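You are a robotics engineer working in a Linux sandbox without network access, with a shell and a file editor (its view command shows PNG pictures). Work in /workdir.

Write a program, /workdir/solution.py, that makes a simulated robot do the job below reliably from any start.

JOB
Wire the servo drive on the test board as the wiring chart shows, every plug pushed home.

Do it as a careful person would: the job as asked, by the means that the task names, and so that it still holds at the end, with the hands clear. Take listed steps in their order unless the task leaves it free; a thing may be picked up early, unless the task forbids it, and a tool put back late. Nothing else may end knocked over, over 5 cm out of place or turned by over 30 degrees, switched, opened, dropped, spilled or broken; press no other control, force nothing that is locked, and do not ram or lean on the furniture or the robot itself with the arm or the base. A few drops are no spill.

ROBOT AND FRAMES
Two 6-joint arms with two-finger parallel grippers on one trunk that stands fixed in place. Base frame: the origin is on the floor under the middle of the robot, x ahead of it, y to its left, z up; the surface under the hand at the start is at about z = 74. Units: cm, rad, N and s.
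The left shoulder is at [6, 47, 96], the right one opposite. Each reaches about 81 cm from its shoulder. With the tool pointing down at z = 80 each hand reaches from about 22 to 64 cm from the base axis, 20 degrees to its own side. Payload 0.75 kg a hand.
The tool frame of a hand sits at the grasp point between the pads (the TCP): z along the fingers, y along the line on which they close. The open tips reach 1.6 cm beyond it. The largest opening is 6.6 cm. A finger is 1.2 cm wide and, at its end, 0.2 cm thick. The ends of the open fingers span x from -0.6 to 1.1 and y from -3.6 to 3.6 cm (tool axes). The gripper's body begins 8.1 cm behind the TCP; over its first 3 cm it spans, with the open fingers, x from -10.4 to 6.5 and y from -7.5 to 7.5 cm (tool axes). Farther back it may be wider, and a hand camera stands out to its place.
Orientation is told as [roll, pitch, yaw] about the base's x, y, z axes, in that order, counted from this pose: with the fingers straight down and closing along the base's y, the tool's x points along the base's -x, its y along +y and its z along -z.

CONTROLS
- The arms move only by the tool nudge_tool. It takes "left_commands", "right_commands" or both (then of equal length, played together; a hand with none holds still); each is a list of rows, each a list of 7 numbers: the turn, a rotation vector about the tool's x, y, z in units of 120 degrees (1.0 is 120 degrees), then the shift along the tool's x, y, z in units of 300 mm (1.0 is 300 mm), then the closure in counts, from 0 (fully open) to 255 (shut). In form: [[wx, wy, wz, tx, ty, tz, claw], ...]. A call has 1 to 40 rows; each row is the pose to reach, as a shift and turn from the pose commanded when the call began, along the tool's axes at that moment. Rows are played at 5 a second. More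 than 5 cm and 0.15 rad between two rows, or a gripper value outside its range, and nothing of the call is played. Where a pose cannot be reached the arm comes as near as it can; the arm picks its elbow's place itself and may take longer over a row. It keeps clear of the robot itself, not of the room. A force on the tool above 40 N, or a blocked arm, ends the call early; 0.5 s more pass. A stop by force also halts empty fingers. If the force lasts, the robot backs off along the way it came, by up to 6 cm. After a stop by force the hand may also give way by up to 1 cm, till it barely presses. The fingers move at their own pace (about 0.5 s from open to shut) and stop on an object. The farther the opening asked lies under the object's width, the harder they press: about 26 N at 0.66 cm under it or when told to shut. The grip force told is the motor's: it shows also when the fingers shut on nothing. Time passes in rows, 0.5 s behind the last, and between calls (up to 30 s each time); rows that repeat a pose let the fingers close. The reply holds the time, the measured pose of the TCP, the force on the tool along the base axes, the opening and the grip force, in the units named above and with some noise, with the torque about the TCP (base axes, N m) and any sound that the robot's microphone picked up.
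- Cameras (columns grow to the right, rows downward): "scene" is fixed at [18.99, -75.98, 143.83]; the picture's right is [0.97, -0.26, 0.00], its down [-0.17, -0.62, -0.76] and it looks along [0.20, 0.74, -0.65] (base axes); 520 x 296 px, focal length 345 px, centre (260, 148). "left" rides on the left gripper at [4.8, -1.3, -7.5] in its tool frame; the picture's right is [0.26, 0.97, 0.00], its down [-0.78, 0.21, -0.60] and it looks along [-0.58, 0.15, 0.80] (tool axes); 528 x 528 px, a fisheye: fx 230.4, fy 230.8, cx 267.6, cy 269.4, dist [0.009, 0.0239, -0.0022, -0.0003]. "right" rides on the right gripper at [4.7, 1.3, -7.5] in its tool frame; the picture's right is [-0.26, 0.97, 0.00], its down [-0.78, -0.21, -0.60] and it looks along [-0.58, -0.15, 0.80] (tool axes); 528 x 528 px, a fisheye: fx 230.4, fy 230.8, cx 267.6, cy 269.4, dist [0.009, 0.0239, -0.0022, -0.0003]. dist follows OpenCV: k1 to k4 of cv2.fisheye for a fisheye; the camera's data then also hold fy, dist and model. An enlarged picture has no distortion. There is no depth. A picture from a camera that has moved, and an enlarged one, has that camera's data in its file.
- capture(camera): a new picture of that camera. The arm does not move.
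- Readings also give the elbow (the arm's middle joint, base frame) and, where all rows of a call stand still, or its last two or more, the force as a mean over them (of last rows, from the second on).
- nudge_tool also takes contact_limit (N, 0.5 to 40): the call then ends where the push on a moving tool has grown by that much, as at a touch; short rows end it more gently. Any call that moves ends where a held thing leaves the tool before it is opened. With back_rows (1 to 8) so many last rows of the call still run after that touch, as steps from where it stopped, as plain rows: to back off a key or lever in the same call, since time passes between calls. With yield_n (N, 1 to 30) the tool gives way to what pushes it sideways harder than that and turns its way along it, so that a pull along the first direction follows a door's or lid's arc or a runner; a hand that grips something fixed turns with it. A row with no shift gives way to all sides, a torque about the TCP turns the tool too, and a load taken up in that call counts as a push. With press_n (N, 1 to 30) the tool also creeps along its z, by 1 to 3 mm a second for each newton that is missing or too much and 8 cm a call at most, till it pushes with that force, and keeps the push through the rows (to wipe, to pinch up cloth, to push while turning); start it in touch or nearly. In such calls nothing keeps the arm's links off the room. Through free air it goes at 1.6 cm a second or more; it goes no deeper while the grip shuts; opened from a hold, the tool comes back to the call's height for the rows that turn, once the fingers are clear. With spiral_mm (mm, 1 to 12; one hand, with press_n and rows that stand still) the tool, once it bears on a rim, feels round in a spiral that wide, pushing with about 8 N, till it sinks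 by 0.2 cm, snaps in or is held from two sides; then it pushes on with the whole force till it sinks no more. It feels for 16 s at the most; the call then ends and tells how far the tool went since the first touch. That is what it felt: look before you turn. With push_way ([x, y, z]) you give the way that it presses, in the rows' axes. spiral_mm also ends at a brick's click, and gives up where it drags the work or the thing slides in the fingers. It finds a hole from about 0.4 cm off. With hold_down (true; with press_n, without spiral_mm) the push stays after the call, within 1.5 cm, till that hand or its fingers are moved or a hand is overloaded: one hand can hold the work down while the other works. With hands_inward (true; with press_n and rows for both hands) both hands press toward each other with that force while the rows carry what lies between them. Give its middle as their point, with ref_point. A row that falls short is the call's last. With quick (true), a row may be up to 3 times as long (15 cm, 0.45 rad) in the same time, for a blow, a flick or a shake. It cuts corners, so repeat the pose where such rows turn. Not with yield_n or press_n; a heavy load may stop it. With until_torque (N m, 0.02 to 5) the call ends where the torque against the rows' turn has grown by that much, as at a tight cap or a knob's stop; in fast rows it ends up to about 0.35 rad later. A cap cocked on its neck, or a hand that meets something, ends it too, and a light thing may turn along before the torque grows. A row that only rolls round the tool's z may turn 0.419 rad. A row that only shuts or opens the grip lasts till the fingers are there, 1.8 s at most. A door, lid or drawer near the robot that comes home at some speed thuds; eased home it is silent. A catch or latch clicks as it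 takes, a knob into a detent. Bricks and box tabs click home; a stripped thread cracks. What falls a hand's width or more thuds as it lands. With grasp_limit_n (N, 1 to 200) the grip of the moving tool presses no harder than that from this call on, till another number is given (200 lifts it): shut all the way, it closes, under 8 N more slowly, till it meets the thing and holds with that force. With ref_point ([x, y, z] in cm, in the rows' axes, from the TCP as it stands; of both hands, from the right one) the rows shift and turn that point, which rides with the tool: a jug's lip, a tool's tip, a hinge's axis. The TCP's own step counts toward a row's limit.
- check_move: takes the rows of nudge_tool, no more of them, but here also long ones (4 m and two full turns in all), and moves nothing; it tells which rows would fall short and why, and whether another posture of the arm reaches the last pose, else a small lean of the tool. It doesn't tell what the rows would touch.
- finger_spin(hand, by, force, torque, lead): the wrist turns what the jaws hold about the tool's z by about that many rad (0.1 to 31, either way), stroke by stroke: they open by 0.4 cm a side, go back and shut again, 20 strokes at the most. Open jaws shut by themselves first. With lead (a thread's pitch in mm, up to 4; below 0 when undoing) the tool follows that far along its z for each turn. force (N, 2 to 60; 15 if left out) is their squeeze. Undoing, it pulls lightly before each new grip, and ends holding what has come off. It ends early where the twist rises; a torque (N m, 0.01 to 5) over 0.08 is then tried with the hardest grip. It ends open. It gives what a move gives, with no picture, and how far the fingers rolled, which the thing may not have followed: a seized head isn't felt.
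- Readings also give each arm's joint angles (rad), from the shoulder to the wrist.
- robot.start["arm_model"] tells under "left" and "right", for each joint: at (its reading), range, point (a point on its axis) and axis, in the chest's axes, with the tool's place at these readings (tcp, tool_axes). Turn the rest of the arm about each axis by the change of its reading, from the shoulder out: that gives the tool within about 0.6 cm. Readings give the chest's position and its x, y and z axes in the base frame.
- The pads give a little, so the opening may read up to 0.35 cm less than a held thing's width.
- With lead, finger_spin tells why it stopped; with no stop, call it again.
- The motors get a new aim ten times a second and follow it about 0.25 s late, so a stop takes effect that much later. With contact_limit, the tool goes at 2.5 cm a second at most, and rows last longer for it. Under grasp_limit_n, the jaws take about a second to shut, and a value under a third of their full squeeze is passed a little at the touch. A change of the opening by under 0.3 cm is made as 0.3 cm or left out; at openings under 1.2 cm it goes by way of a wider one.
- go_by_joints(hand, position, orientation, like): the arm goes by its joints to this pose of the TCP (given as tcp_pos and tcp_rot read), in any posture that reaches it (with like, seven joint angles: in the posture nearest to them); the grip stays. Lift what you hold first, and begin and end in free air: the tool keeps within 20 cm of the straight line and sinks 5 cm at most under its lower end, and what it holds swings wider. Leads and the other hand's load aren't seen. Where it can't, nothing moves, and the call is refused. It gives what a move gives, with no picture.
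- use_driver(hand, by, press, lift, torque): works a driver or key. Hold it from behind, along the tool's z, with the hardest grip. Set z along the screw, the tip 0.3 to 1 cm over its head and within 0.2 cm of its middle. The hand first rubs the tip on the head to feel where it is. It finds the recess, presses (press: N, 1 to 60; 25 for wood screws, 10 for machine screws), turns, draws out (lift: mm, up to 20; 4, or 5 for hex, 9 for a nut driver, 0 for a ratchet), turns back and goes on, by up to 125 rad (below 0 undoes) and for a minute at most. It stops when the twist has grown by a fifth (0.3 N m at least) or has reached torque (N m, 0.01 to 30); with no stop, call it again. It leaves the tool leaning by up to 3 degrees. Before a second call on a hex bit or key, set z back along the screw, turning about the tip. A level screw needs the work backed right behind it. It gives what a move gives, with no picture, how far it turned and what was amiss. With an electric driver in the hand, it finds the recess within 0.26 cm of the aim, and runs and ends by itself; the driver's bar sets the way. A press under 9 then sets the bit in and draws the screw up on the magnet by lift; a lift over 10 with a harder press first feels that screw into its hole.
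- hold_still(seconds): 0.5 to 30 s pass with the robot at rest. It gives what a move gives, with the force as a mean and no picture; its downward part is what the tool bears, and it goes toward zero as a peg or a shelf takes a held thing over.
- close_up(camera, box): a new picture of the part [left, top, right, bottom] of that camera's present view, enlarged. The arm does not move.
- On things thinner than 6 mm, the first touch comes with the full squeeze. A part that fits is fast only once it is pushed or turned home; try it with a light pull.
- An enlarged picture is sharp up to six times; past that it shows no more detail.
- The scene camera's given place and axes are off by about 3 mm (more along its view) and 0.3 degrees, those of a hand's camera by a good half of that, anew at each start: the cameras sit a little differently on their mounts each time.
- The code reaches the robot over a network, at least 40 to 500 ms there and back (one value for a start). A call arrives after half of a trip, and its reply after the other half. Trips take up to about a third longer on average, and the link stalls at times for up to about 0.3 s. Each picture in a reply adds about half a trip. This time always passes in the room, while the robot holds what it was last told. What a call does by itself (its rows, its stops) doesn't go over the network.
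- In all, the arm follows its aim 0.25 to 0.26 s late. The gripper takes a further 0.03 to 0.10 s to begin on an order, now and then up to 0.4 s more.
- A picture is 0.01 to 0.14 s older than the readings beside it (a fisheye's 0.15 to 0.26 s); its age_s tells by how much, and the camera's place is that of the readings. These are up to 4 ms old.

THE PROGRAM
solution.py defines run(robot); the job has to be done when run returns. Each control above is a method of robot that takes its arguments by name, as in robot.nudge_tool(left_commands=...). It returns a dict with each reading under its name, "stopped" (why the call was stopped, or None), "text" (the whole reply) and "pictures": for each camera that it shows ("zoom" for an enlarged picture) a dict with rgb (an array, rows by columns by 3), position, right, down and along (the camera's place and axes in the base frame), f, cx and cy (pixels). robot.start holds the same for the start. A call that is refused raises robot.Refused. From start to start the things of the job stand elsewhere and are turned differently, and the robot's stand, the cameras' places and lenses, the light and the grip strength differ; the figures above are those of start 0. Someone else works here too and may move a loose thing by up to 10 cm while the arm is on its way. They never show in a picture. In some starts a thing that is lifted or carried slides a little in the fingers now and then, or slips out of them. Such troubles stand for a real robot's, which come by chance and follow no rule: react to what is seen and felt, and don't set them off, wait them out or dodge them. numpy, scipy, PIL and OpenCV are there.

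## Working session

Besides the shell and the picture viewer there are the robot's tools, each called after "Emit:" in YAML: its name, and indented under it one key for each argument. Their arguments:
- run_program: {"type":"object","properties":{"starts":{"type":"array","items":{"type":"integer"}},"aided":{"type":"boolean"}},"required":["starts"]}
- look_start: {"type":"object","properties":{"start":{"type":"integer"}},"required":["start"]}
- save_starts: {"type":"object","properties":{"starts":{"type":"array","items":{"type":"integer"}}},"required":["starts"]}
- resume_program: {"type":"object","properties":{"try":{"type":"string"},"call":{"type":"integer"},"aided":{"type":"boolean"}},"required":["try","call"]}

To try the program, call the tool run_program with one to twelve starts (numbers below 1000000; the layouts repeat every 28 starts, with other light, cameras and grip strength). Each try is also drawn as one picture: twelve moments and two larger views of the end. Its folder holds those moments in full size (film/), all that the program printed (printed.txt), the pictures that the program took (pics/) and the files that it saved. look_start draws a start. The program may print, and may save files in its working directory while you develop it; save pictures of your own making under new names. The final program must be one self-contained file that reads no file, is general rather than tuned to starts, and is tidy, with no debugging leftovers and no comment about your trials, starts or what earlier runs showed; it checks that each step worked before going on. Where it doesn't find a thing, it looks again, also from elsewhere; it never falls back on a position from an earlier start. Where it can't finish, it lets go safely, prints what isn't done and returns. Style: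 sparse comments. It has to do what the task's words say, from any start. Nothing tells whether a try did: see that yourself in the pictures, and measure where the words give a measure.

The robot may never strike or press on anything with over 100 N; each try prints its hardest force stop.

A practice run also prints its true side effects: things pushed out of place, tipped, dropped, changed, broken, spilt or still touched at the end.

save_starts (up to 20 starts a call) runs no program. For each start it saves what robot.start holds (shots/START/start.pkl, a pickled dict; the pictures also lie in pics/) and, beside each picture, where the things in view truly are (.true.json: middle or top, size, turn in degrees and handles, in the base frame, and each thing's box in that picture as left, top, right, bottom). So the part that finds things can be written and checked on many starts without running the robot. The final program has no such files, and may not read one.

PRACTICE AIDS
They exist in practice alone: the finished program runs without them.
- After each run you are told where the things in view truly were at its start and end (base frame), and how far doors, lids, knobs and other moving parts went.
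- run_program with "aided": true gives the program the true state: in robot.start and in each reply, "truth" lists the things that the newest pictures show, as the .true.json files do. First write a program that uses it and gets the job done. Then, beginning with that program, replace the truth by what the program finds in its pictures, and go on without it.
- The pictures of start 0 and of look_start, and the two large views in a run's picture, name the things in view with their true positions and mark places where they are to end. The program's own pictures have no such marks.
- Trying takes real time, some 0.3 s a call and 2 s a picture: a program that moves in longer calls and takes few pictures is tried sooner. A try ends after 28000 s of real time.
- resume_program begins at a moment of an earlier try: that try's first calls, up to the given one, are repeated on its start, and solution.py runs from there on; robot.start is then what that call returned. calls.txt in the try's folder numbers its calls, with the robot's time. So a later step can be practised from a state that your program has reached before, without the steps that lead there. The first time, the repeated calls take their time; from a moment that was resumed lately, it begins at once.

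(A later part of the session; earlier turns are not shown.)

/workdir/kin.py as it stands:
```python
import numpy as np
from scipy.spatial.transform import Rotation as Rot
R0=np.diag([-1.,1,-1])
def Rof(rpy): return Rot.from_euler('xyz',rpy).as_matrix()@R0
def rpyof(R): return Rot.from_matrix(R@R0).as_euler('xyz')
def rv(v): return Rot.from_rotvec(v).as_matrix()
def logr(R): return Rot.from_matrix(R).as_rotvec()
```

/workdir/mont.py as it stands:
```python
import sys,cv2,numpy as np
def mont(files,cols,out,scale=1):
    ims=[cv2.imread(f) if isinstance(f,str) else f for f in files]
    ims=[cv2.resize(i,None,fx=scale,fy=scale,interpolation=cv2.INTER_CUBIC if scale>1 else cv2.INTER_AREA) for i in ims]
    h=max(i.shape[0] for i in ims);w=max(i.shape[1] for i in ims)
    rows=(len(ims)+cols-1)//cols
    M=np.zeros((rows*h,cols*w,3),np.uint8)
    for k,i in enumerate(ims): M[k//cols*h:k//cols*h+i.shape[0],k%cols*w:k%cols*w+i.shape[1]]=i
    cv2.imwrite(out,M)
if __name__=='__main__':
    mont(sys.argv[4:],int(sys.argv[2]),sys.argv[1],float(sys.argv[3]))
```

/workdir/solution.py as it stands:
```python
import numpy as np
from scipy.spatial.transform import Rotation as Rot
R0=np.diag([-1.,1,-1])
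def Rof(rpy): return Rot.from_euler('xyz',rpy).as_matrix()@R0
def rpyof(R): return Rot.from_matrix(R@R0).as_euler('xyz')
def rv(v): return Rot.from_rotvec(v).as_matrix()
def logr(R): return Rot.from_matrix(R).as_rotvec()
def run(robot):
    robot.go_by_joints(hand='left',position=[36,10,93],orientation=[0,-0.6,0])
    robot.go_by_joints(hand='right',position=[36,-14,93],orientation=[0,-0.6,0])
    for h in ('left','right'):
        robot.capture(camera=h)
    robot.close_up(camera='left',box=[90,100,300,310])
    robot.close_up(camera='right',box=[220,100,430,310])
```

View /workdir/v/a.png

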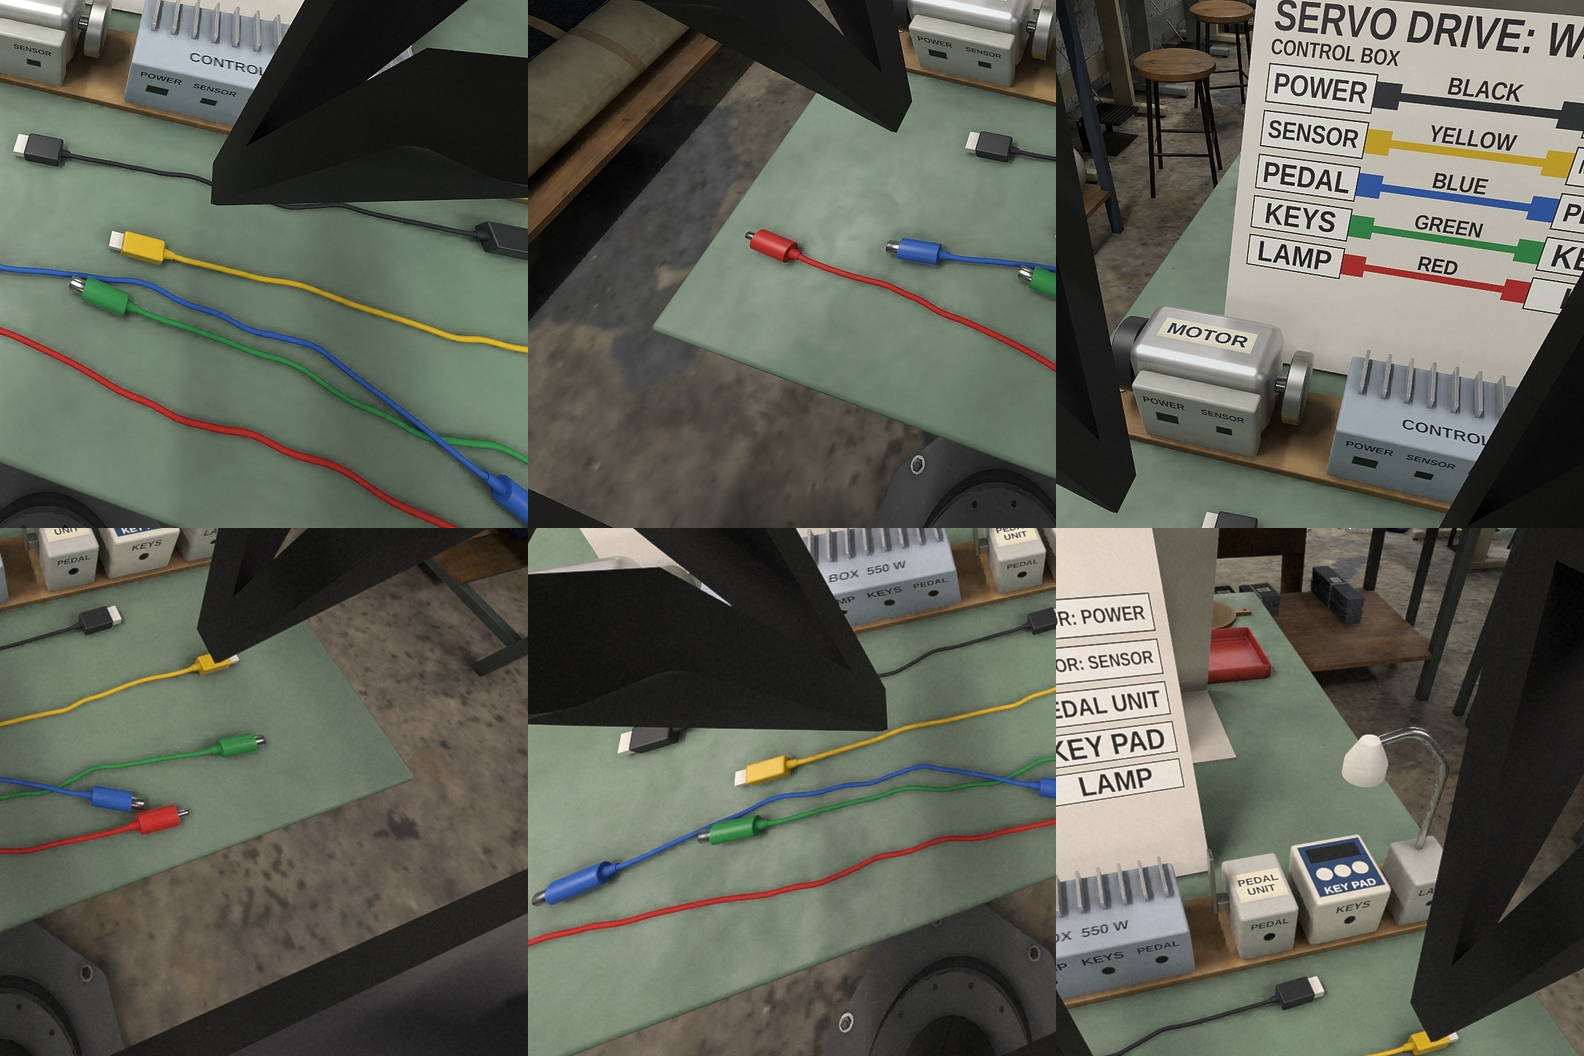

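View /workdir/v/b.png

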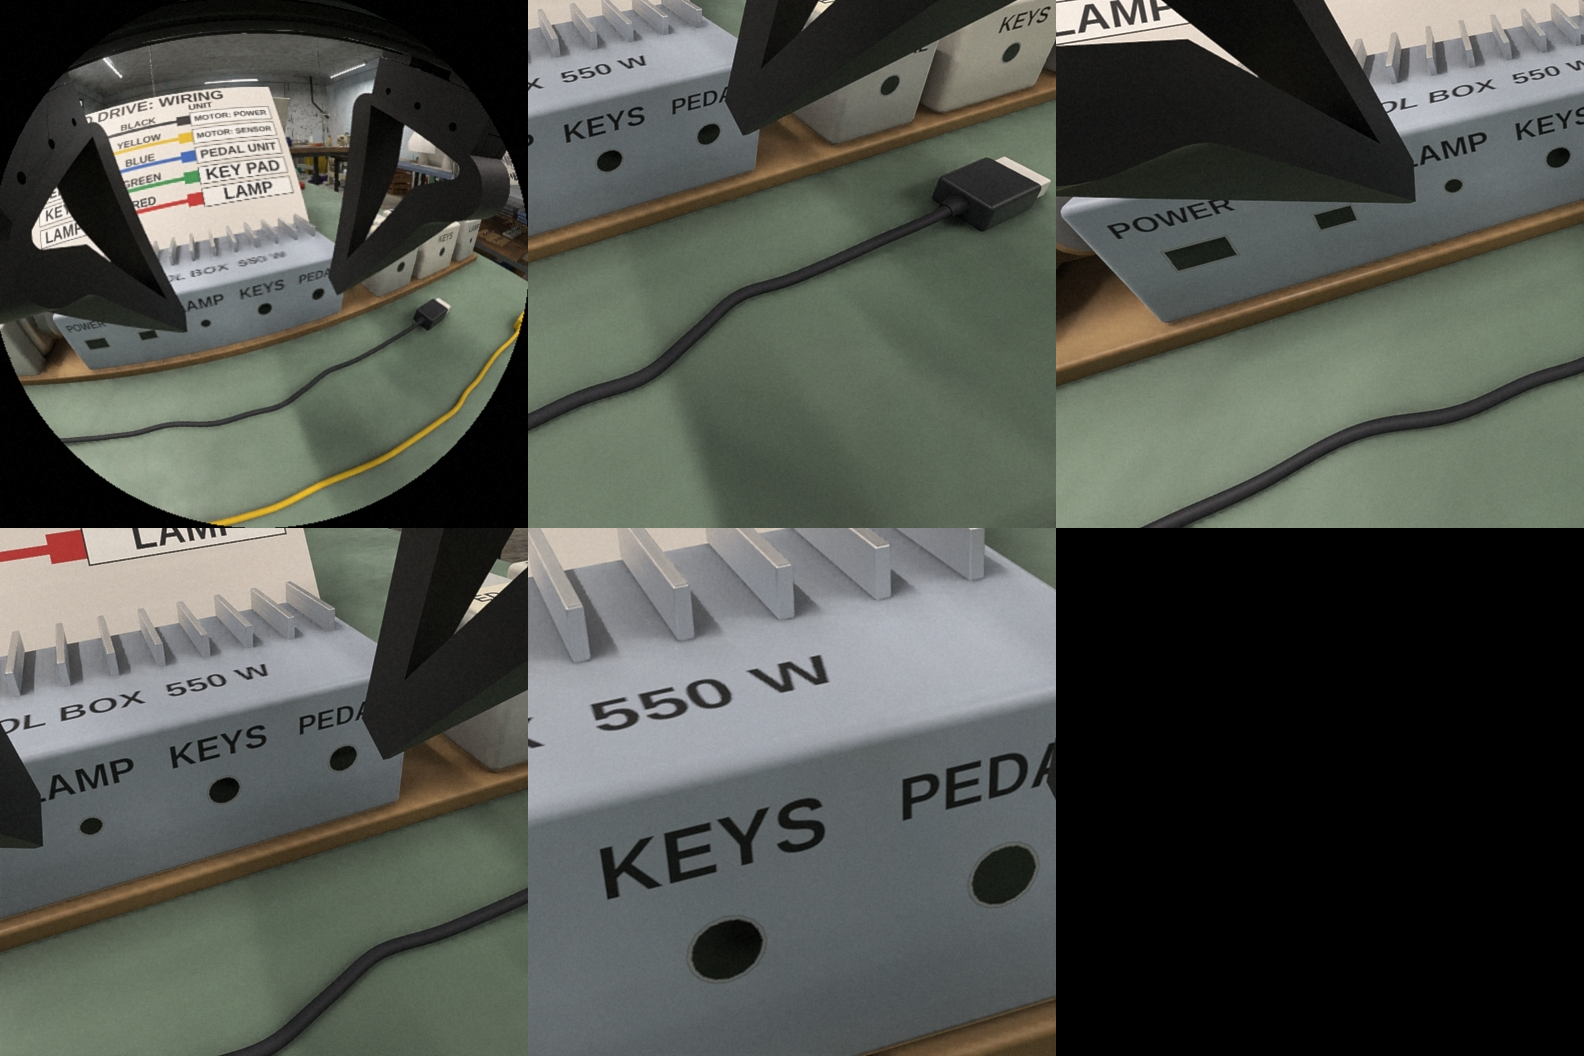

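```bash
cd /workdir; python3 - <<'E'
import cv2,numpy as np,glob
from mont import mont
ims=[]
for s in range(1,13):
    ims+= [cv2.imread(f)[::-1,::-1][:300] for f in sorted(glob.glob(f'runs/004_start{s}/pics/*zoom.png'))]
mont(ims,4,'v/a.png',0.9)
mont([cv2.imread(sorted(glob.glob(f'runs/004_start{s}/pics/*{f}.png'))[-1])[::-1,::-1] for s in (1,9,12) for f in ['left','right']],3,'v/b.png')
E
```

```text
(no output)
```

View /workdir/v/a.png

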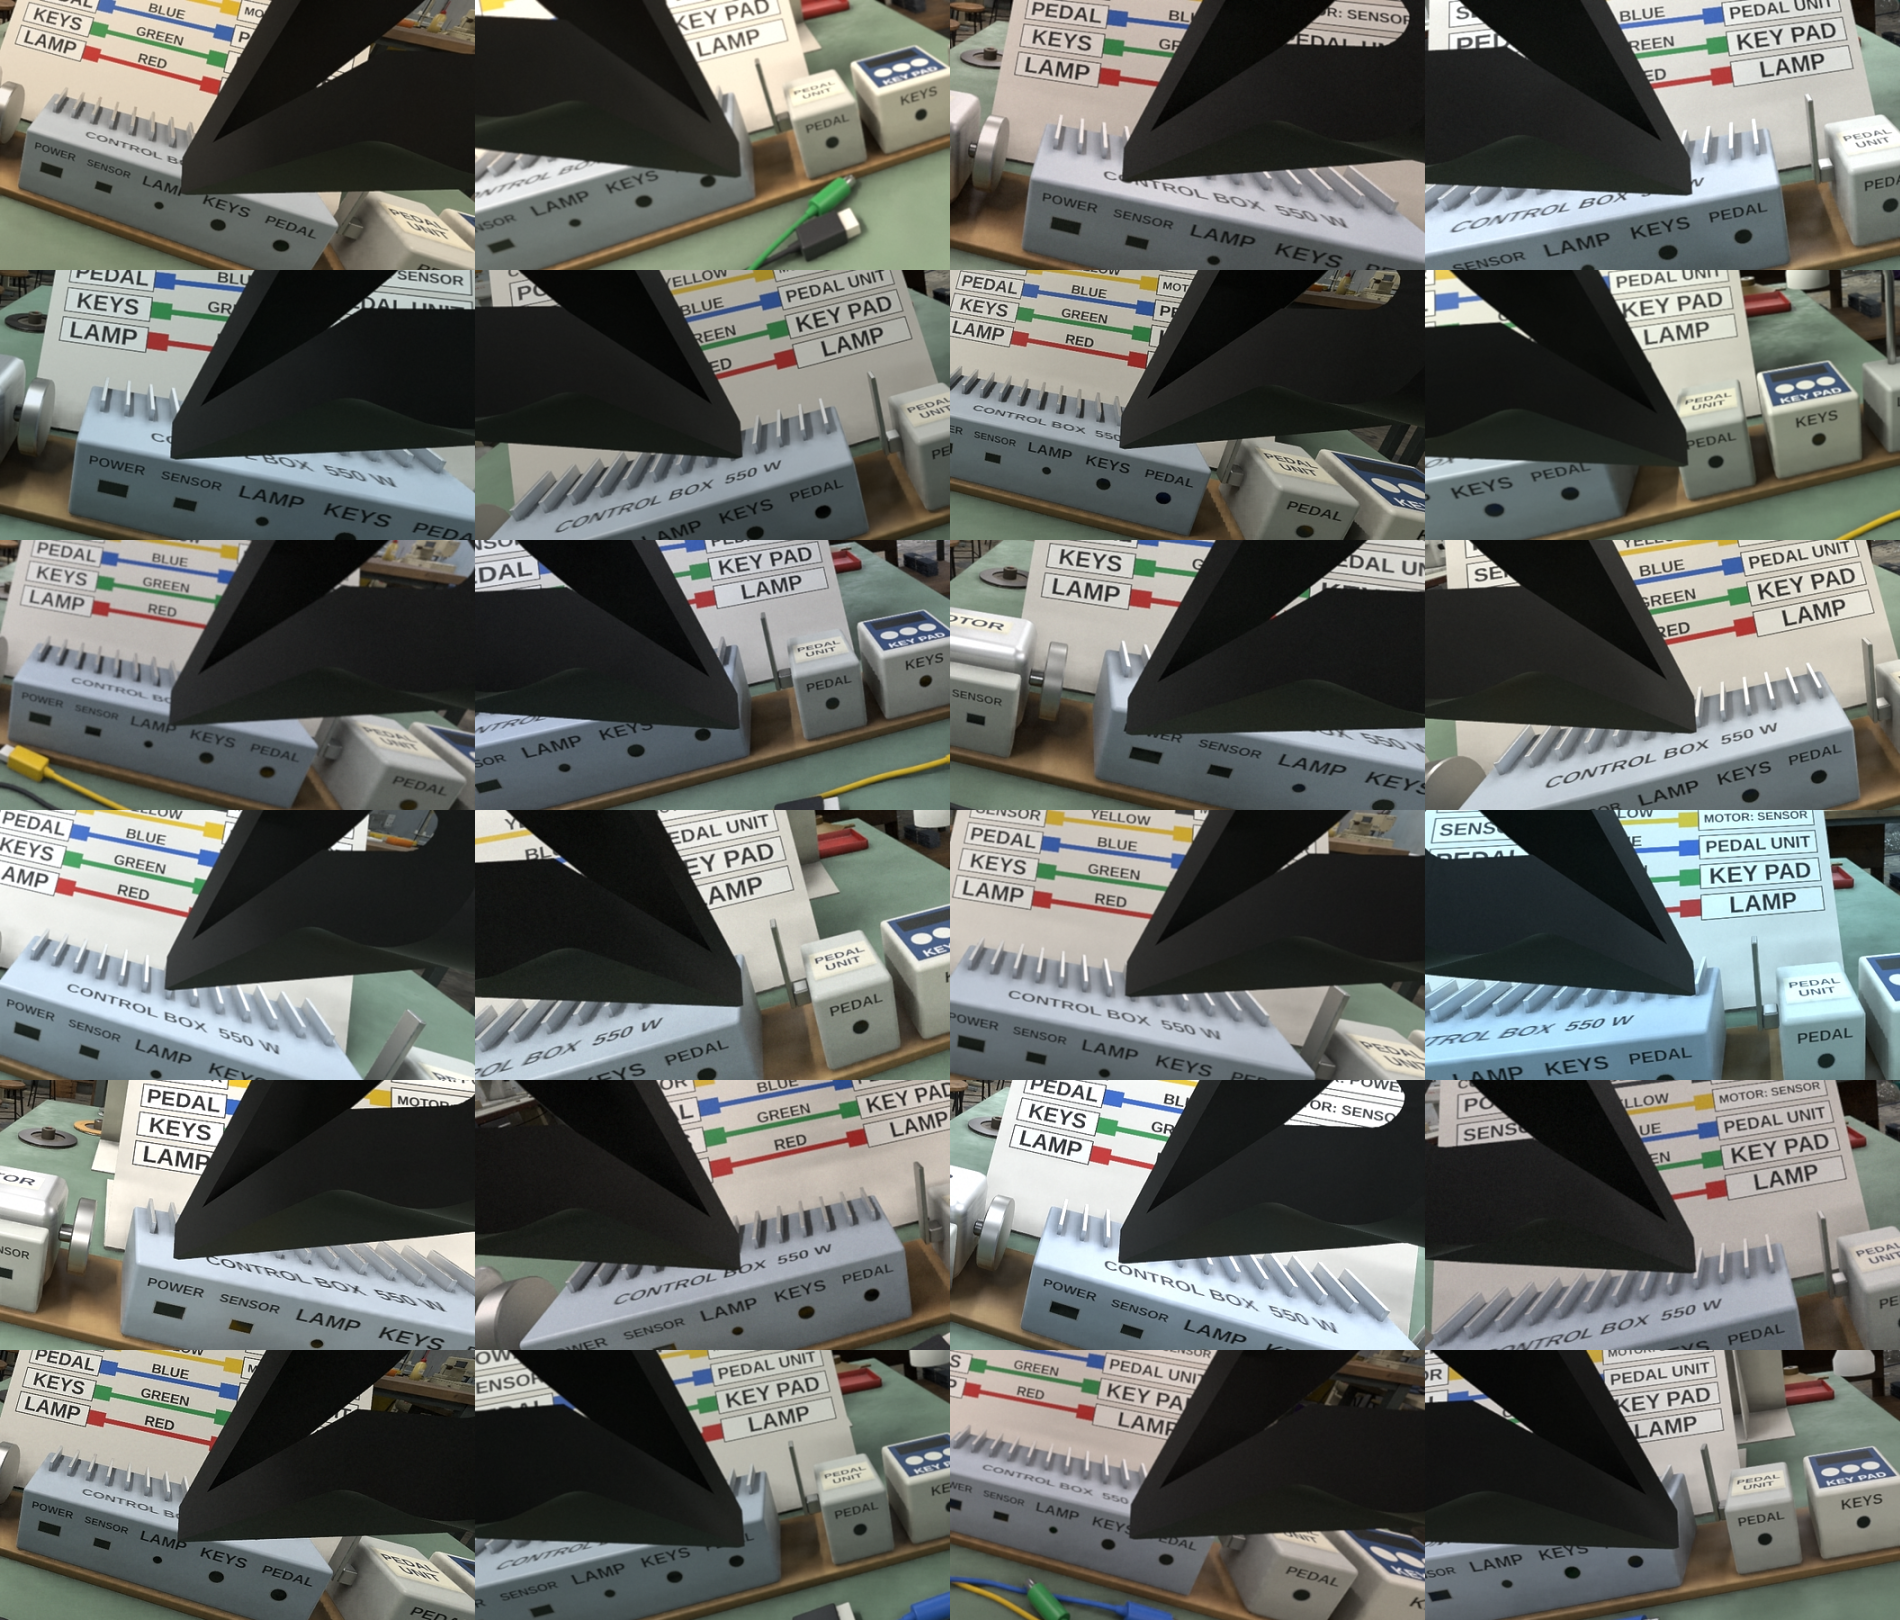

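View /workdir/v/b.png

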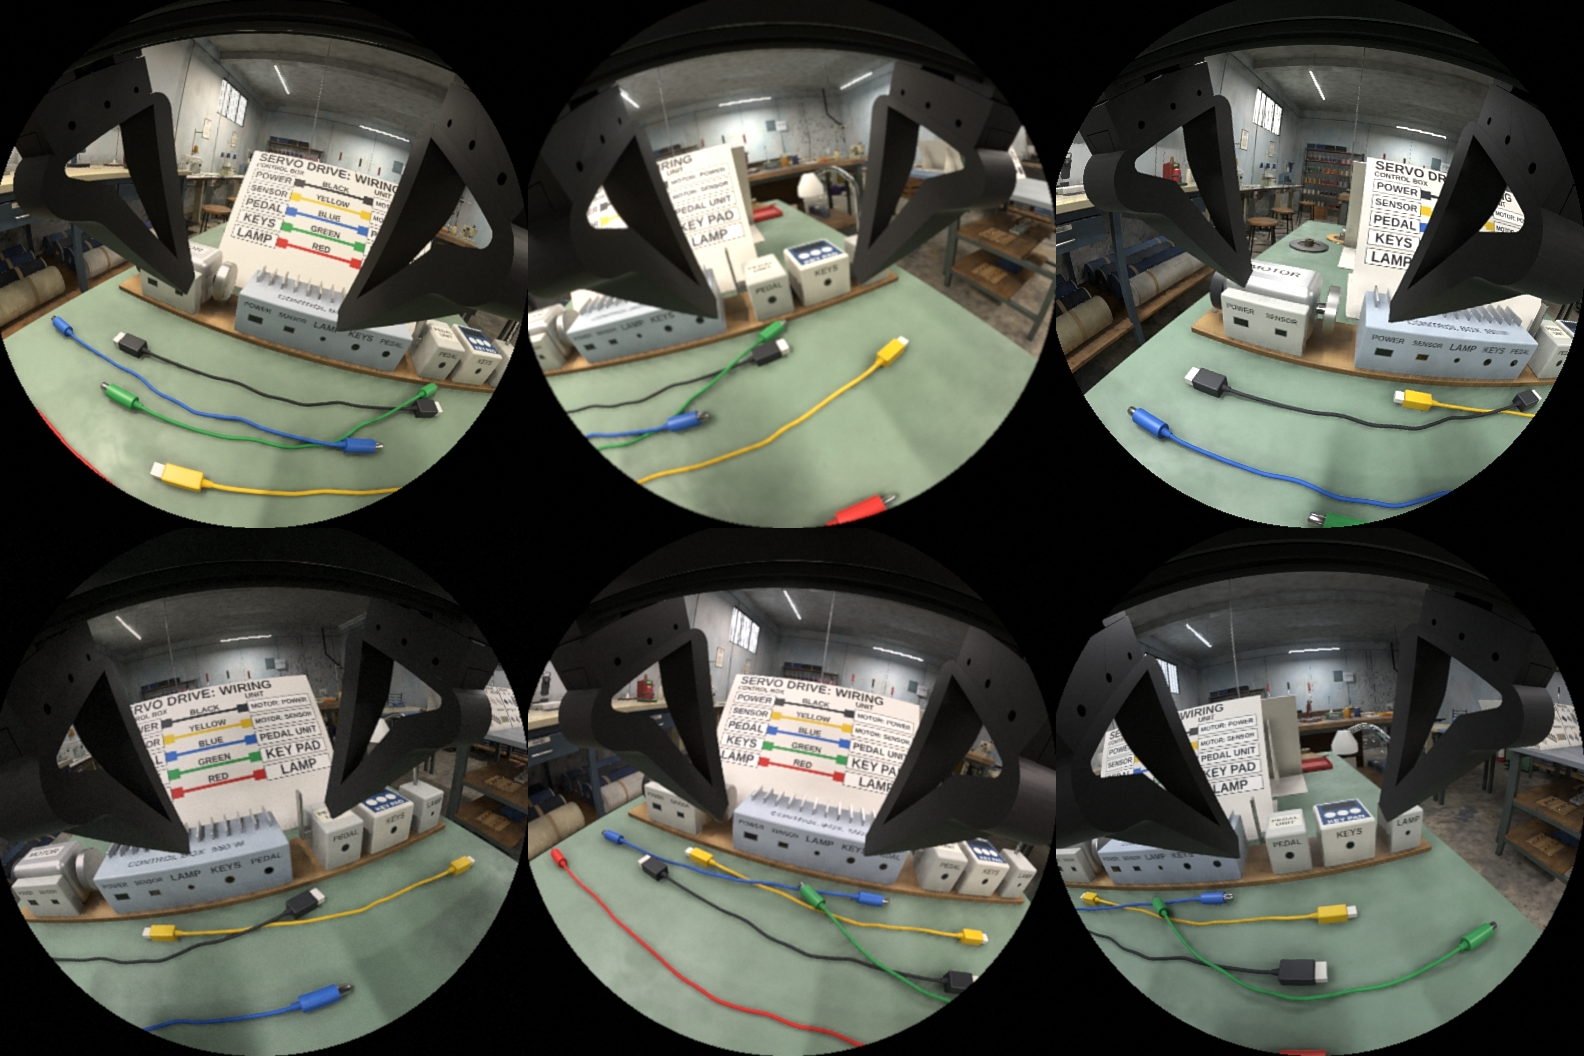

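```bash
cd /workdir; df -h . | tail -1; cat >> kin.py <<'E'
def Rz(a): return rv([0,0,a])
def Ry(a): return rv([0,a,0])
def Rx(a): return rv([a,0,0])
SG={'left':1,'right':-1}
def fk(h,q):
    sg=SG[h]
    R=Rz(-sg*q[0])@Ry(q[1]); p=np.array([6,47*sg,96.])+R@np.array([6,0,30.])
    R=R@Ry(q[2]-np.pi/2); p=p+R@np.array([30.,0,0])
    R=R@Rx(-sg*q[3])@Ry(q[4])@Rx(-sg*q[5])
    return p+R@np.array([19.97,0,0]), R@Ry(np.pi/2)
def ik(h,p,R):
    sg=SG[h]
    w=p-19.97*R[:,2]-np.array([6,47*sg,96.])
    q0=-sg*np.arctan2(w[1],w[0]); r=np.hypot(w[0],w[1]); d=np.linalg.norm(w)
    L1=np.hypot(6,30);L2=30.;a0=np.arctan2(6,30)
    c=(L1*L1+d*d-L2*L2)/(2*L1*d)
    if abs(c)>1: return None
    q1=np.arctan2(r,w[2])-np.arccos(c)-a0
    q2=np.pi-np.arccos((L1*L1+L2*L2-d*d)/(2*L1*L2))+a0
    M=(Rz(-sg*q0)@Ry(q1+q2-np.pi/2)).T@R@Ry(-np.pi/2)
    a,b,c=Rot.from_matrix(M).as_euler('XYX')
    return np.array([q0,q1,q2,-sg*a,b,-sg*c])
def jac(h,q):
    p,R=fk(h,q);J=np.zeros((6,6))
    for i in range(6):
        d=np.zeros(6);d[i]=1e-5
        p2,R2=fk(h,q+d);J[:3,i]=(p2-p)/1e-5;J[3:,i]=logr(R2@R.T)/1e-5
    return J
def qof(r,h): return np.array(r[h+'_joint angles'])[[0,1,3,4,5,6]]
def pose(r,h): return np.array(r[h+'_tcp_pos']),Rof(r[h+'_tcp_rot'])
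E
cat > devlog.py <<'E'
import pickle
class Logged:
    def __init__(s,robot):
        s.r=robot;s.Refused=robot.Refused;s.start=robot.start;s.log=[];s.add('start',{},robot.start)
    def add(s,name,kw,r):
        e={k:v for k,v in r.items() if k!='pictures'}
        e['pictures']={c:{k:v for k,v in p.items() if k!='rgb'} for c,p in r.get('pictures',{}).items()}
        s.log.append((name,kw,e))
    def note(s,**kw): s.log.append(('note',kw,{}))
    def __getattr__(s,name):
        def f(**kw):
            r=getattr(s.r,name)(**kw);s.add(name,kw,r);return r
        return f
    def save(s): pickle.dump(s.log,open('log.pkl','wb'))
def run(robot):
    robot=Logged(robot)
    try: main(robot)
    finally: robot.save()
E
cat > simple.py <<'E'
class Arm:
    def __init__(s,robot,h):
        s.robot=robot;s.h=h;s.p,s.R=pose(robot.start,h);s.claw=0;s.r=robot.start
    def joints(s,p,R):
        s.r=s.robot.go_by_joints(hand=s.h,position=[float(v) for v in p],orientation=[float(v) for v in rpyof(R)]);s.p,s.R=np.array(p,float),R
        return s.r
    def rows(s,poses,claw=None,**kw):
        if claw is not None: s.claw=claw
        rows=[[float(v) for v in (*(logr(s.R.T@R)/(2*np.pi/3)),*(s.R.T@(p-s.p)/30),s.claw)] for p,R in poses]
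        s.r=s.robot.nudge_tool(**{s.h+'_commands':rows},**kw)
        s.p,s.R=np.array(poses[-1][0],float),poses[-1][1]
        return s.r
    def move(s,p,R,step=3.,hold=0,**kw):
        p=np.array(p,float);w=logr(R@s.R.T)
        n=int(max(1,np.ceil(np.linalg.norm(p-s.p)/step),np.ceil(np.linalg.norm(w)/0.12)))
        return s.rows([(s.p+(p-s.p)*k/n,rv(w*k/n)@s.R) for k in range(1,n+1)]+[(p,R)]*hold,**kw)
E
cat > exp.py <<'E'
def main(robot):
    a=Arm(robot,'right')
    p=np.array([42,-12,82.]);R=Rof([0,-0.45,0])
    a.joints(p,R)
    print(robot.check_move(right_commands=[[0,0,0,0,0,0,0]])['text'])
    print(robot.check_move(right_commands=[[0,0,0,-3,0,0,0]])['text'])
    q0=ik('right',p,R)
    np.set_printoptions(precision=1,suppress=True,linewidth=200)
    def show(tag):
        qc=ik('right',a.p,a.R);q=ik('right',*pose(a.r,'right'))
        print(tag,'t',a.r['t'],'cmd',(qc-q0)*1e3,'q',(q-q0)*1e3,'e',(q-qc)*1e3,'F',a.r['right_ft_force'],a.r['right_moment'])
        robot.note(qc=qc,q=q)
    show('go')
    for k in range(3):
        a.r=robot.hold_still(seconds=2);show('hold')
    for k in list(range(1,9))+list(range(7,-9,-1))+list(range(-7,1)):
        a.rows([fk('right',q0+k*np.array([4,4,4,8,8,8])*1e-3)]);show('step')
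    for k in range(2):
        a.r=robot.hold_still(seconds=3);show('hold')
    for rep in range(4):
        sg=1 if rep%2 else -1
        A=np.array([20,20,25,50,50,50])*1e-3
        n=8 if rep<2 else 16
        a.rows([fk('right',q0+A*sg*(-1)**k*(1-k/n)) for k in range(n+1)]);show('dither')
    for rep in range(2):
        sg=1 if rep%2 else -1
        n=10
        a.rows([fk('right',q0+A*sg*(-1)**k*(1-k/n)) for k in range(n+1) for _ in range(2)]);show('dither2')
    print(a.r['text'])
E
cat kin.py devlog.py simple.py exp.py > solution.py
```

```text
/dev/vda        252G  1.6G   80G   2% /
```

Emit:
run_program:
  starts: [0]

```text
start 0: the program crashed; ended at 50 s after 41 calls; force stops 0; side effects: none; picture: runs/005_start0/film.png
truly, at the start (base frame, cm): black lead middle [46.7, -7.6, 74.3]; black plug middle [45.5, 11.6, 74.7], turned 3.0 degrees; black plug middle [47.8, -26.9, 74.7], turned -177.0 degrees; yellow lead middle [39.9, -17.6, 74.3]; yellow plug middle [39.5, 1.7, 74.7], turned 1.0 degrees; yellow plug middle [40.0, -36.9, 74.7], turned -179.0 degrees; blue lead middle [35.7, -4.4, 74.4]; blue plug middle [35.0, 14.7, 74.8], turned 7.0 degrees; blue plug middle [31.0, -22.8, 74.8], turned 156.0 degrees; green lead middle [33.9, -15.6, 74.4]; green plug middle [35.5, 3.9, 74.8], turned -5.0 degrees; green plug middle [32.0, -35.1, 74.8], turned 175.0 degrees; red lead middle [30.6, 0.2, 74.3]; red plug middle [32.4, 26.3, 74.8], turned -4.0 degrees; red plug middle [28.5, -25.9, 74.8], turned 177.0 degrees; wiring chart middle [75.0, -1.7, 87.3], turned -89.0 degrees
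truly, at the end (base frame, cm): black lead middle [46.7, -7.6, 74.3]; black plug middle [45.5, 11.6, 74.7], turned 3.0 degrees; black plug middle [47.8, -26.9, 74.7], turned -177.0 degrees; yellow lead middle [39.9, -17.6, 74.3]; yellow plug middle [39.5, 1.7, 74.7], turned 1.0 degrees; yellow plug middle [40.0, -36.9, 74.7], turned -179.0 degrees; blue lead middle [35.7, -4.4, 74.4]; blue plug middle [35.0, 14.7, 74.8], turned 7.0 degrees; blue plug middle [31.0, -22.8, 74.8], turned 156.0 degrees; green lead middle [33.9, -15.6, 74.4]; green plug middle [35.5, 3.9, 74.8], turned -5.0 degrees; green plug middle [32.0, -35.1, 74.8], turned 175.0 degrees; red lead middle [30.6, 0.2, 74.3]; red plug middle [32.4, 26.3, 74.8], turned -4.0 degrees; red plug middle [28.5, -25.9, 74.8], turned 177.0 degrees; wiring chart middle [75.0, -1.7, 87.3], turned -89.0 degrees
e [-0.4 40.8  7.   1.8 -3.6 -0.7] F [4.6, 3.8, -5.0] [0.12, -0.09, 0.13]
step t 36.5 cmd [-24. -24. -24. -48. -48. -48.] q [-28.2  13.9 -20.7 -46.2 -57.9 -53.6] e [-4.2 37.9  3.3  1.8 -9.9 -5.6] F [8.8, 9.1, -4.4] [0.06, -0.07, 0.12]
step t 37.4 cmd [-20. -20. -20. -40. -40. -40.] q [-22.4  13.3 -18.3 -43.1 -45.6 -36.3] e [-2.4 33.3  1.7 -3.1 -5.6  3.7] F [6.7, 6.5, -3.8] [0.24, -0.08, 0.16]
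step t 38.4 cmd [-16. -16. -16. -32. -32. -32.] q [-20.8  14.  -16.6 -27.5 -34.5 -35.8] e [-4.8 30.  -0.6  4.5 -2.5 -3.8] F [4.1, 3.7, -2.9] [0.23, -0.14, 0.17]
step t 39.4 cmd [-12. -12. -12. -24. -24. -24.] q [-13.8  14.2 -13.  -26.8 -27.3 -20.7] e [-1.8 26.2 -1.  -2.8 -3.3  3.3] F [5.0, 4.8, -1.8] [0.23, -0.11, 0.15]
step t 40.4 cmd [ -8.  -8.  -8. -16. -16. -16.] q [-12.8  14.4 -12.3 -14.1 -24.6 -22.3] e [-4.8 22.4 -4.3  1.9 -8.6 -6.3] F [4.1, 5.0, -1.0] [0.12, -0.08, 0.16]
step t 41.4 cmd [-4. -4. -4. -8. -8. -8.] q [ -6.4  14.4  -7.9  -8.1 -11.6 -12.5] e [-2.4 18.4 -3.9 -0.1 -3.6 -4.5] F [3.2, 1.8, -0.3] [0.19, -0.14, 0.18]
step t 42.4 cmd [ 0.  0. -0.  0.  0.  0.] q [-3.9 14.8 -1.8 -1.5 -8.4 -6. ] e [-3.9 14.8 -1.8 -1.5 -8.4 -6. ] F [3.1, 2.8, 0.5] [0.17, -0.1, 0.2]
hold t 46.1 cmd [ 0.  0. -0.  0.  0.  0.] q [-4.4 14.9 -3.   4.7 -4.9 -8. ] e [-4.4 14.9 -3.   4.7 -4.9 -8. ] F [2.8, 2.8, -0.3] [0.22, -0.1, 0.22]
hold t 49.9 cmd [ 0.  0. -0.  0.  0.  0.] q [-4.4 15.1 -3.   4.5 -5.1 -7.8] e [-4.4 15.1 -3.   4.5 -5.1 -7.8] F [2.4, 3.9, 0.6] [0.24, -0.11, 0.17]
Traceback (most recent call last):
  File "solution.py", line 54, in run
    try: main(robot)
         ~~~~^^^^^^^
  File "solution.py", line 95, in main
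    a.rows([fk('right',q0+A*sg*(-1)**k*(1-k/n)) for k in range(n+1)]);show('dither')
    ~~~~~~^^^^^^^^^^^^^^^^^^^^^^^^^^^^^^^^^^^^^^^^^^^^^^^^^^^^^^^^^^^
  File "solution.py", line 65, in rows
    s.r=s.robot.nudge_tool(**{s.h+'_commands':rows},**kw)
        ~~~~~~~~~~~~~~~~~~^^^^^^^^^^^^^^^^^^^^^^^^^^^^^^^
  File "solution.py", line 49, in f
    r=getattr(s.r,name)(**kw);s.add(name,kw,r);return r
Refused: row 2 steps farther than a row can; nothing moved
```

```bash
cd /workdir; cat runs/005_start0/printed.txt; ls runs/005_start0
```

```text
every row is in reach
right hand would fall short: row 1 (row 1: the arm is stretched; short by 67.6 cm and 0.0 rad; no clear posture reaches the last pose from here)
go t 1.9 cmd [0. 0. 0. 0. 0. 0.] q [-1.7  3.  -2.   5.1  4.6  1.2] e [-1.7  3.  -2.   5.1  4.6  1.2] F [1.9, 2.0, 3.9] [-0.25, 0.13, -0.13]
hold t 5.3 cmd [0. 0. 0. 0. 0. 0.] q [-1.6  3.6 -1.   1.5  2.   2.8] e [-1.6  3.6 -1.   1.5  2.   2.8] F [2.0, 3.0, 4.5] [-0.23, 0.1, -0.17]
hold t 8.1 cmd [0. 0. 0. 0. 0. 0.] q [-1.6  3.6 -1.   1.5  2.   2.8] e [-1.6  3.6 -1.   1.5  2.   2.8] F [2.1, 1.4, 4.1] [-0.23, 0.13, -0.16]
hold t 10.8 cmd [0. 0. 0. 0. 0. 0.] q [-1.4  3.4 -0.7  1.4  2.   3.1] e [-1.4  3.4 -0.7  1.4  2.   3.1] F [1.7, 1.8, 4.0] [-0.26, 0.11, -0.12]
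step t 11.9 cmd [4. 4. 4. 8. 8. 8.] q [-0.5 10.2  3.6 11.1  6.7  5.6] e [-4.5  6.2 -0.4  3.1 -1.3 -2.4] F [-1.5, -1.9, 1.7] [0.18, -0.09, 0.12]
step t 12.9 cmd [ 8.  8.  8. 16. 16. 16.] q [ 6.2 11.5 13.1  8.3  8.6 24.8] e [-1.8  3.5  5.1 -7.7 -7.4  8.8] F [2.0, 2.4, 2.5] [0.06, 0.03, 0.02]
step t 13.8 cmd [12. 12. 12. 24. 24. 24.] q [ 8.3 14.3 13.1 23.  17.4 21.8] e [-3.7  2.3  1.1 -1.  -6.6 -2.2] F [1.3, 1.3, 1.9] [0.18, -0.08, 0.19]
step t 14.8 cmd [16. 16. 16. 32. 32. 32.] q [14.1 21.3 14.9 31.2 25.7 28.1] e [-1.9  5.3 -1.1 -0.8 -6.3 -3.9] F [1.1, 0.5, 3.2] [0.19, -0.1, 0.18]
step t 15.8 cmd [20. 20. 20. 40. 40. 40.] q [18.5 24.  16.4 38.1 36.8 38.3] e [-1.5  4.  -3.6 -1.9 -3.2 -1.7] F [1.5, 1.5, 3.4] [0.24, -0.09, 0.2]
step t 16.8 cmd [24. 24. 24. 48. 48. 48.] q [21.8 30.3 16.8 50.3 44.2 39.7] e [-2.2  6.3 -7.2  2.3 -3.8 -8.3] F [2.1, 0.2, 3.1] [0.2, -0.09, 0.16]
step t 17.7 cmd [28. 28. 28. 56. 56. 56.] q [24.7 35.7 18.9 59.  52.8 50.1] e [-3.3  7.7 -9.1  3.  -3.2 -5.9] F [0.5, 1.1, 2.9] [0.23, -0.1, 0.2]
step t 18.7 cmd [32. 32. 32. 64. 64. 64.] q [29.3 37.3 29.6 65.2 57.6 60.7] e [-2.7  5.3 -2.4  1.2 -6.4 -3.3] F [1.3, 0.9, 2.4] [0.14, -0.1, 0.1]
step t 19.7 cmd [28. 28. 28. 56. 56. 56.] q [29.2 37.2 30.2 62.7 58.  57.9] e [1.2 9.2 2.2 6.7 2.  1.9] F [0.0, 1.1, 2.6] [-0.16, 0.11, -0.2]
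step t 20.6 cmd [24. 24. 24. 48. 48. 48.] q [26.9 36.5 30.5 53.9 53.5 47.5] e [ 2.9 12.5  6.5  5.9  5.5 -0.5] F [-5.2, -5.6, 2.5] [-0.17, 0.07, -0.2]
step t 21.6 cmd [20. 20. 20. 40. 40. 40.] q [22.4 37.3 27.9 46.7 44.  38.3] e [ 2.4 17.3  7.9  6.7  4.  -1.7] F [-3.0, -4.5, 1.1] [-0.2, 0.14, -0.2]
step t 22.5 cmd [16. 16. 16. 32. 32. 32.] q [18.5 37.6 24.7 30.7 37.2 38.9] e [ 2.5 21.6  8.7 -1.3  5.2  6.9] F [-2.7, -2.5, 0.7] [-0.24, 0.13, -0.14]
step t 23.5 cmd [12. 12. 12. 24. 24. 24.] q [12.8 37.1 21.9 27.4 29.8 27.8] e [ 0.8 25.1  9.9  3.4  5.8  3.8] F [-4.1, -4.2, -1.5] [-0.15, 0.04, -0.1]
step t 24.5 cmd [ 8.  8.  8. 16. 16. 16.] q [11.1 36.8 18.8 18.2 22.3 21.3] e [ 3.1 28.8 10.8  2.2  6.3  5.3] F [-3.3, -3.8, -2.3] [-0.1, 0.08, -0.1]
step t 25.4 cmd [4. 4. 4. 8. 8. 8.] q [ 7.3 36.1 15.3 14.1 19.3  6. ] e [ 3.3 32.1 11.3  6.1 11.3 -2. ] F [-2.9, -3.1, -3.1] [-0.23, 0.15, -0.21]
step t 26.5 cmd [ 0.  0. -0.  0.  0.  0.] q [ 2.6 36.   8.6  9.4  9.6 -4.9] e [ 2.6 36.   8.6  9.4  9.6 -4.9] F [-1.0, -0.9, -3.9] [-0.27, 0.13, -0.17]
step t 27.4 cmd [-4. -4. -4. -8. -8. -8.] q [ -1.6  36.    7.    4.6   0.4 -10.9] e [ 2.4 40.  11.  12.6  8.4 -2.9] F [-1.7, -1.3, -5.8] [-0.17, 0.05, -0.11]
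step t 28.4 cmd [ -8.  -8.  -8. -16. -16. -16.] q [ -7.5  35.    7.4 -10.5 -14.5 -18.8] e [ 0.5 43.  15.4  5.5  1.5 -2.8] F [-1.0, -1.0, -5.4] [-0.24, 0.06, -0.09]
step t 29.4 cmd [-12. -12. -12. -24. -24. -24.] q [ -9.4  31.6   1.9 -16.7 -17.4 -24.8] e [ 2.6 43.6 13.9  7.3  6.6 -0.8] F [1.6, 2.7, -6.1] [-0.22, 0.14, -0.15]
step t 30.4 cmd [-16. -16. -16. -32. -32. -32.] q [-11.7  29.   -1.7 -25.1 -24.7 -25.7] e [ 4.3 45.  14.3  6.9  7.3  6.3] F [-1.0, -0.4, -6.4] [-0.15, 0.14, -0.17]
step t 31.4 cmd [-20. -20. -20. -40. -40. -40.] q [-18.2  25.3  -5.2 -36.5 -34.5 -37.3] e [ 1.8 45.3 14.8  3.5  5.5  2.7] F [-1.4, -0.1, -6.6] [-0.26, 0.04, -0.16]
step t 32.4 cmd [-24. -24. -24. -48. -48. -48.] q [-21.7  18.9  -8.8 -43.4 -39.5 -50.7] e [ 2.3 42.9 15.2  4.6  8.5 -2.7] F [-0.6, -0.3, -6.0] [-0.23, 0.14, -0.16]
step t 33.5 cmd [-28. -28. -28. -56. -56. -56.] q [-23.8  16.1 -15.6 -56.2 -49.7 -51.6] e [ 4.2 44.1 12.4 -0.2  6.3  4.4] F [0.0, 0.7, -5.0] [-0.24, 0.06, -0.12]
step t 34.5 cmd [-32. -32. -32. -64. -64. -64.] q [-28.9  13.3 -20.6 -56.6 -57.2 -57.5] e [ 3.1 45.3 11.4  7.4  6.8  6.5] F [-0.4, 0.1, -4.6] [-0.17, 0.1, -0.18]
step t 35.5 cmd [-28. -28. -28. -56. -56. -56.] q [-28.4  12.8 -21.  -54.2 -59.6 -56.7] e [-0.4 40.8  7.   1.8 -3.6 -0.7] F [4.6, 3.8, -5.0] [0.12, -0.09, 0.13]
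step t 36.5 cmd [-24. -24. -24. -48. -48. -48.] q [-28.2  13.9 -20.7 -46.2 -57.9 -53.6] e [-4.2 37.9  3.3  1.8 -9.9 -5.6] F [8.8, 9.1, -4.4] [0.06, -0.07, 0.12]
step t 37.4 cmd [-20. -20. -20. -40. -40. -40.] q [-22.4  13.3 -18.3 -43.1 -45.6 -36.3] e [-2.4 33.3  1.7 -3.1 -5.6  3.7] F [6.7, 6.5, -3.8] [0.24, -0.08, 0.16]
step t 38.4 cmd [-16. -16. -16. -32. -32. -32.] q [-20.8  14.  -16.6 -27.5 -34.5 -35.8] e [-4.8 30.  -0.6  4.5 -2.5 -3.8] F [4.1, 3.7, -2.9] [0.23, -0.14, 0.17]
step t 39.4 cmd [-12. -12. -12. -24. -24. -24.] q [-13.8  14.2 -13.  -26.8 -27.3 -20.7] e [-1.8 26.2 -1.  -2.8 -3.3  3.3] F [5.0, 4.8, -1.8] [0.23, -0.11, 0.15]
step t 40.4 cmd [ -8.  -8.  -8. -16. -16. -16.] q [-12.8  14.4 -12.3 -14.1 -24.6 -22.3] e [-4.8 22.4 -4.3  1.9 -8.6 -6.3] F [4.1, 5.0, -1.0] [0.12, -0.08, 0.16]
step t 41.4 cmd [-4. -4. -4. -8. -8. -8.] q [ -6.4  14.4  -7.9  -8.1 -11.6 -12.5] e [-2.4 18.4 -3.9 -0.1 -3.6 -4.5] F [3.2, 1.8, -0.3] [0.19, -0.14, 0.18]
step t 42.4 cmd [ 0.  0. -0.  0.  0.  0.] q [-3.9 14.8 -1.8 -1.5 -8.4 -6. ] e [-3.9 14.8 -1.8 -1.5 -8.4 -6. ] F [3.1, 2.8, 0.5] [0.17, -0.1, 0.2]
hold t 46.1 cmd [ 0.  0. -0.  0.  0.  0.] q [-4.4 14.9 -3.   4.7 -4.9 -8. ] e [-4.4 14.9 -3.   4.7 -4.9 -8. ] F [2.8, 2.8, -0.3] [0.22, -0.1, 0.22]
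hold t 49.9 cmd [ 0.  0. -0.  0.  0.  0.] q [-4.4 15.1 -3.   4.5 -5.1 -7.8] e [-4.4 15.1 -3.   4.5 -5.1 -7.8] F [2.4, 3.9, 0.6] [0.24, -0.11, 0.17]
Traceback (most recent call last):
  File "solution.py", line 54, in run
    try: main(robot)
         ~~~~^^^^^^^
  File "solution.py", line 95, in main
    a.rows([fk('right',q0+A*sg*(-1)**k*(1-k/n)) for k in range(n+1)]);show('dither')
    ~~~~~~^^^^^^^^^^^^^^^^^^^^^^^^^^^^^^^^^^^^^^^^^^^^^^^^^^^^^^^^^^^
  File "solution.py", line 65, in rows
    s.r=s.robot.nudge_tool(**{s.h+'_commands':rows},**kw)
        ~~~~~~~~~~~~~~~~~~^^^^^^^^^^^^^^^^^^^^^^^^^^^^^^^
  File "solution.py", line 49, in f
    r=getattr(s.r,name)(**kw);s.add(name,kw,r);return r
Refused: row 2 steps farther than a row can; nothing moved
calls.txt
film
film.png
log.pkl
pics
printed.txt
solution.py
```

```bash
cd /workdir; cat > exp.py <<'E'
def main(robot):
    rng=np.random.default_rng(0)
    A={h:Arm(robot,h) for h in SG}
    for h in SG: A[h].joints([30,32*SG[h],100],Rof([0,-0.3,0]))
    for h,ys in (('left',[28,22,16,10,4,-2,-8]),('right',[-38,-32,-26,-20,-14,-8,-2,4])):
        a=A[h];sg=SG[h]
        a.move([42,ys[0],92],Rof([0,-0.9,0]))
        for k,y in enumerate(ys):
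            a.move([44,y,86+3*(k%2)],Rof([0,-1.0,0.2*sg*0]),hold=2)
            robot.capture(camera=h)
            robot.close_up(camera=h,box=[165-20*sg,50,365-20*sg,250])
        for k in range(16):
            y=sg*rng.uniform(-8,30);yaw=rng.uniform(-0.3,1.3)*sg if k%2 else rng.uniform(-0.3,0.3)
            a.move([rng.uniform(32,44),y,rng.uniform(84,92)],Rof([0,rng.uniform(-0.8,-0.3),yaw]),hold=2)
            robot.capture(camera=h)
        a.move([30,32*sg,100],Rof([0,-0.3,0]))
E
cat kin.py devlog.py simple.py exp.py > solution.py
```

```text
(no output)
```

Emit:
run_program:
  starts: [0,28]

```text
start 0: the program ran to its end; ended at 151 s after 115 calls; force stops 0; side effects: none; picture: runs/006_start0/film.png
truly, at the start (base frame, cm): black lead middle [46.7, -7.6, 74.3]; black plug middle [45.5, 11.6, 74.7], turned 3.0 degrees; black plug middle [47.8, -26.9, 74.7], turned -177.0 degrees; yellow lead middle [39.9, -17.6, 74.3]; yellow plug middle [39.5, 1.7, 74.7], turned 1.0 degrees; yellow plug middle [40.0, -36.9, 74.7], turned -179.0 degrees; blue lead middle [35.7, -4.4, 74.4]; blue plug middle [35.0, 14.7, 74.8], turned 7.0 degrees; blue plug middle [31.0, -22.8, 74.8], turned 156.0 degrees; green lead middle [33.9, -15.6, 74.4]; green plug middle [35.5, 3.9, 74.8], turned -5.0 degrees; green plug middle [32.0, -35.1, 74.8], turned 175.0 degrees; red lead middle [30.6, 0.2, 74.3]; red plug middle [32.4, 26.3, 74.8], turned -4.0 degrees; red plug middle [28.5, -25.9, 74.8], turned 177.0 degrees; wiring chart middle [75.0, -1.7, 87.3], turned -89.0 degrees
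truly, at the end (base frame, cm): black lead middle [46.7, -7.6, 74.3]; black plug middle [45.5, 11.6, 74.7], turned 3.0 degrees; black plug middle [47.8, -26.9, 74.7], turned -177.0 degrees; yellow lead middle [39.9, -17.6, 74.3]; yellow plug middle [39.5, 1.7, 74.7], turned 1.0 degrees; yellow plug middle [40.0, -36.9, 74.7], turned -179.0 degrees; blue lead middle [35.7, -4.4, 74.4]; blue plug middle [35.0, 14.7, 74.8], turned 7.0 degrees; blue plug middle [31.0, -22.8, 74.8], turned 156.0 degrees; green lead middle [33.9, -15.6, 74.4]; green plug middle [35.5, 3.9, 74.8], turned -5.0 degrees; green plug middle [32.0, -35.1, 74.8], turned 175.0 degrees; red lead middle [30.6, 0.2, 74.3]; red plug middle [32.4, 26.3, 74.8], turned -4.0 degrees; red plug middle [28.5, -25.9, 74.8], turned 177.0 degrees

start 28: the program ran to its end; ended at 121 s after 115 calls; force stops 0; side effects: none; picture: runs/006_start28/film.png
truly, at the start (base frame, cm): black lead middle [46.7, -7.6, 74.3]; black plug middle [45.5, 11.6, 74.7], turned 3.0 degrees; black plug middle [47.8, -26.9, 74.7], turned -177.0 degrees; yellow lead middle [39.9, -17.6, 74.3]; yellow plug middle [39.5, 1.7, 74.7], turned 1.0 degrees; yellow plug middle [40.0, -36.9, 74.7], turned -179.0 degrees; blue lead middle [35.7, -4.4, 74.4]; blue plug middle [35.0, 14.7, 74.8], turned 7.0 degrees; blue plug middle [31.0, -22.8, 74.8], turned 156.0 degrees; green lead middle [33.9, -15.6, 74.4]; green plug middle [35.5, 3.9, 74.8], turned -5.0 degrees; green plug middle [32.0, -35.1, 74.8], turned 175.0 degrees; red lead middle [30.6, 0.2, 74.3]; red plug middle [32.4, 26.3, 74.8], turned -4.0 degrees; red plug middle [28.5, -25.9, 74.8], turned 177.0 degrees; wiring chart middle [75.0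, -1.7, 87.3], turned -89.0 degrees
truly, at the end (base frame, cm): black lead middle [46.7, -7.6, 74.3]; black plug middle [45.5, 11.6, 74.7], turned 3.0 degrees; black plug middle [47.8, -26.9, 74.7], turned -177.0 degrees; yellow lead middle [39.9, -17.6, 74.3]; yellow plug middle [39.5, 1.7, 74.7], turned 1.0 degrees; yellow plug middle [40.0, -36.9, 74.7], turned -179.0 degrees; blue lead middle [35.7, -4.4, 74.4]; blue plug middle [35.0, 14.7, 74.8], turned 7.0 degrees; blue plug middle [31.0, -22.8, 74.8], turned 156.0 degrees; green lead middle [33.9, -15.6, 74.4]; green plug middle [35.5, 3.9, 74.8], turned -5.0 degrees; green plug middle [32.0, -35.1, 74.8], turned 175.0 degrees; red lead middle [30.6, 0.2, 74.3]; red plug middle [32.4, 26.3, 74.8], turned -4.0 degrees; red plug middle [28.5, -25.9, 74.8], turned 177.0 degrees
```

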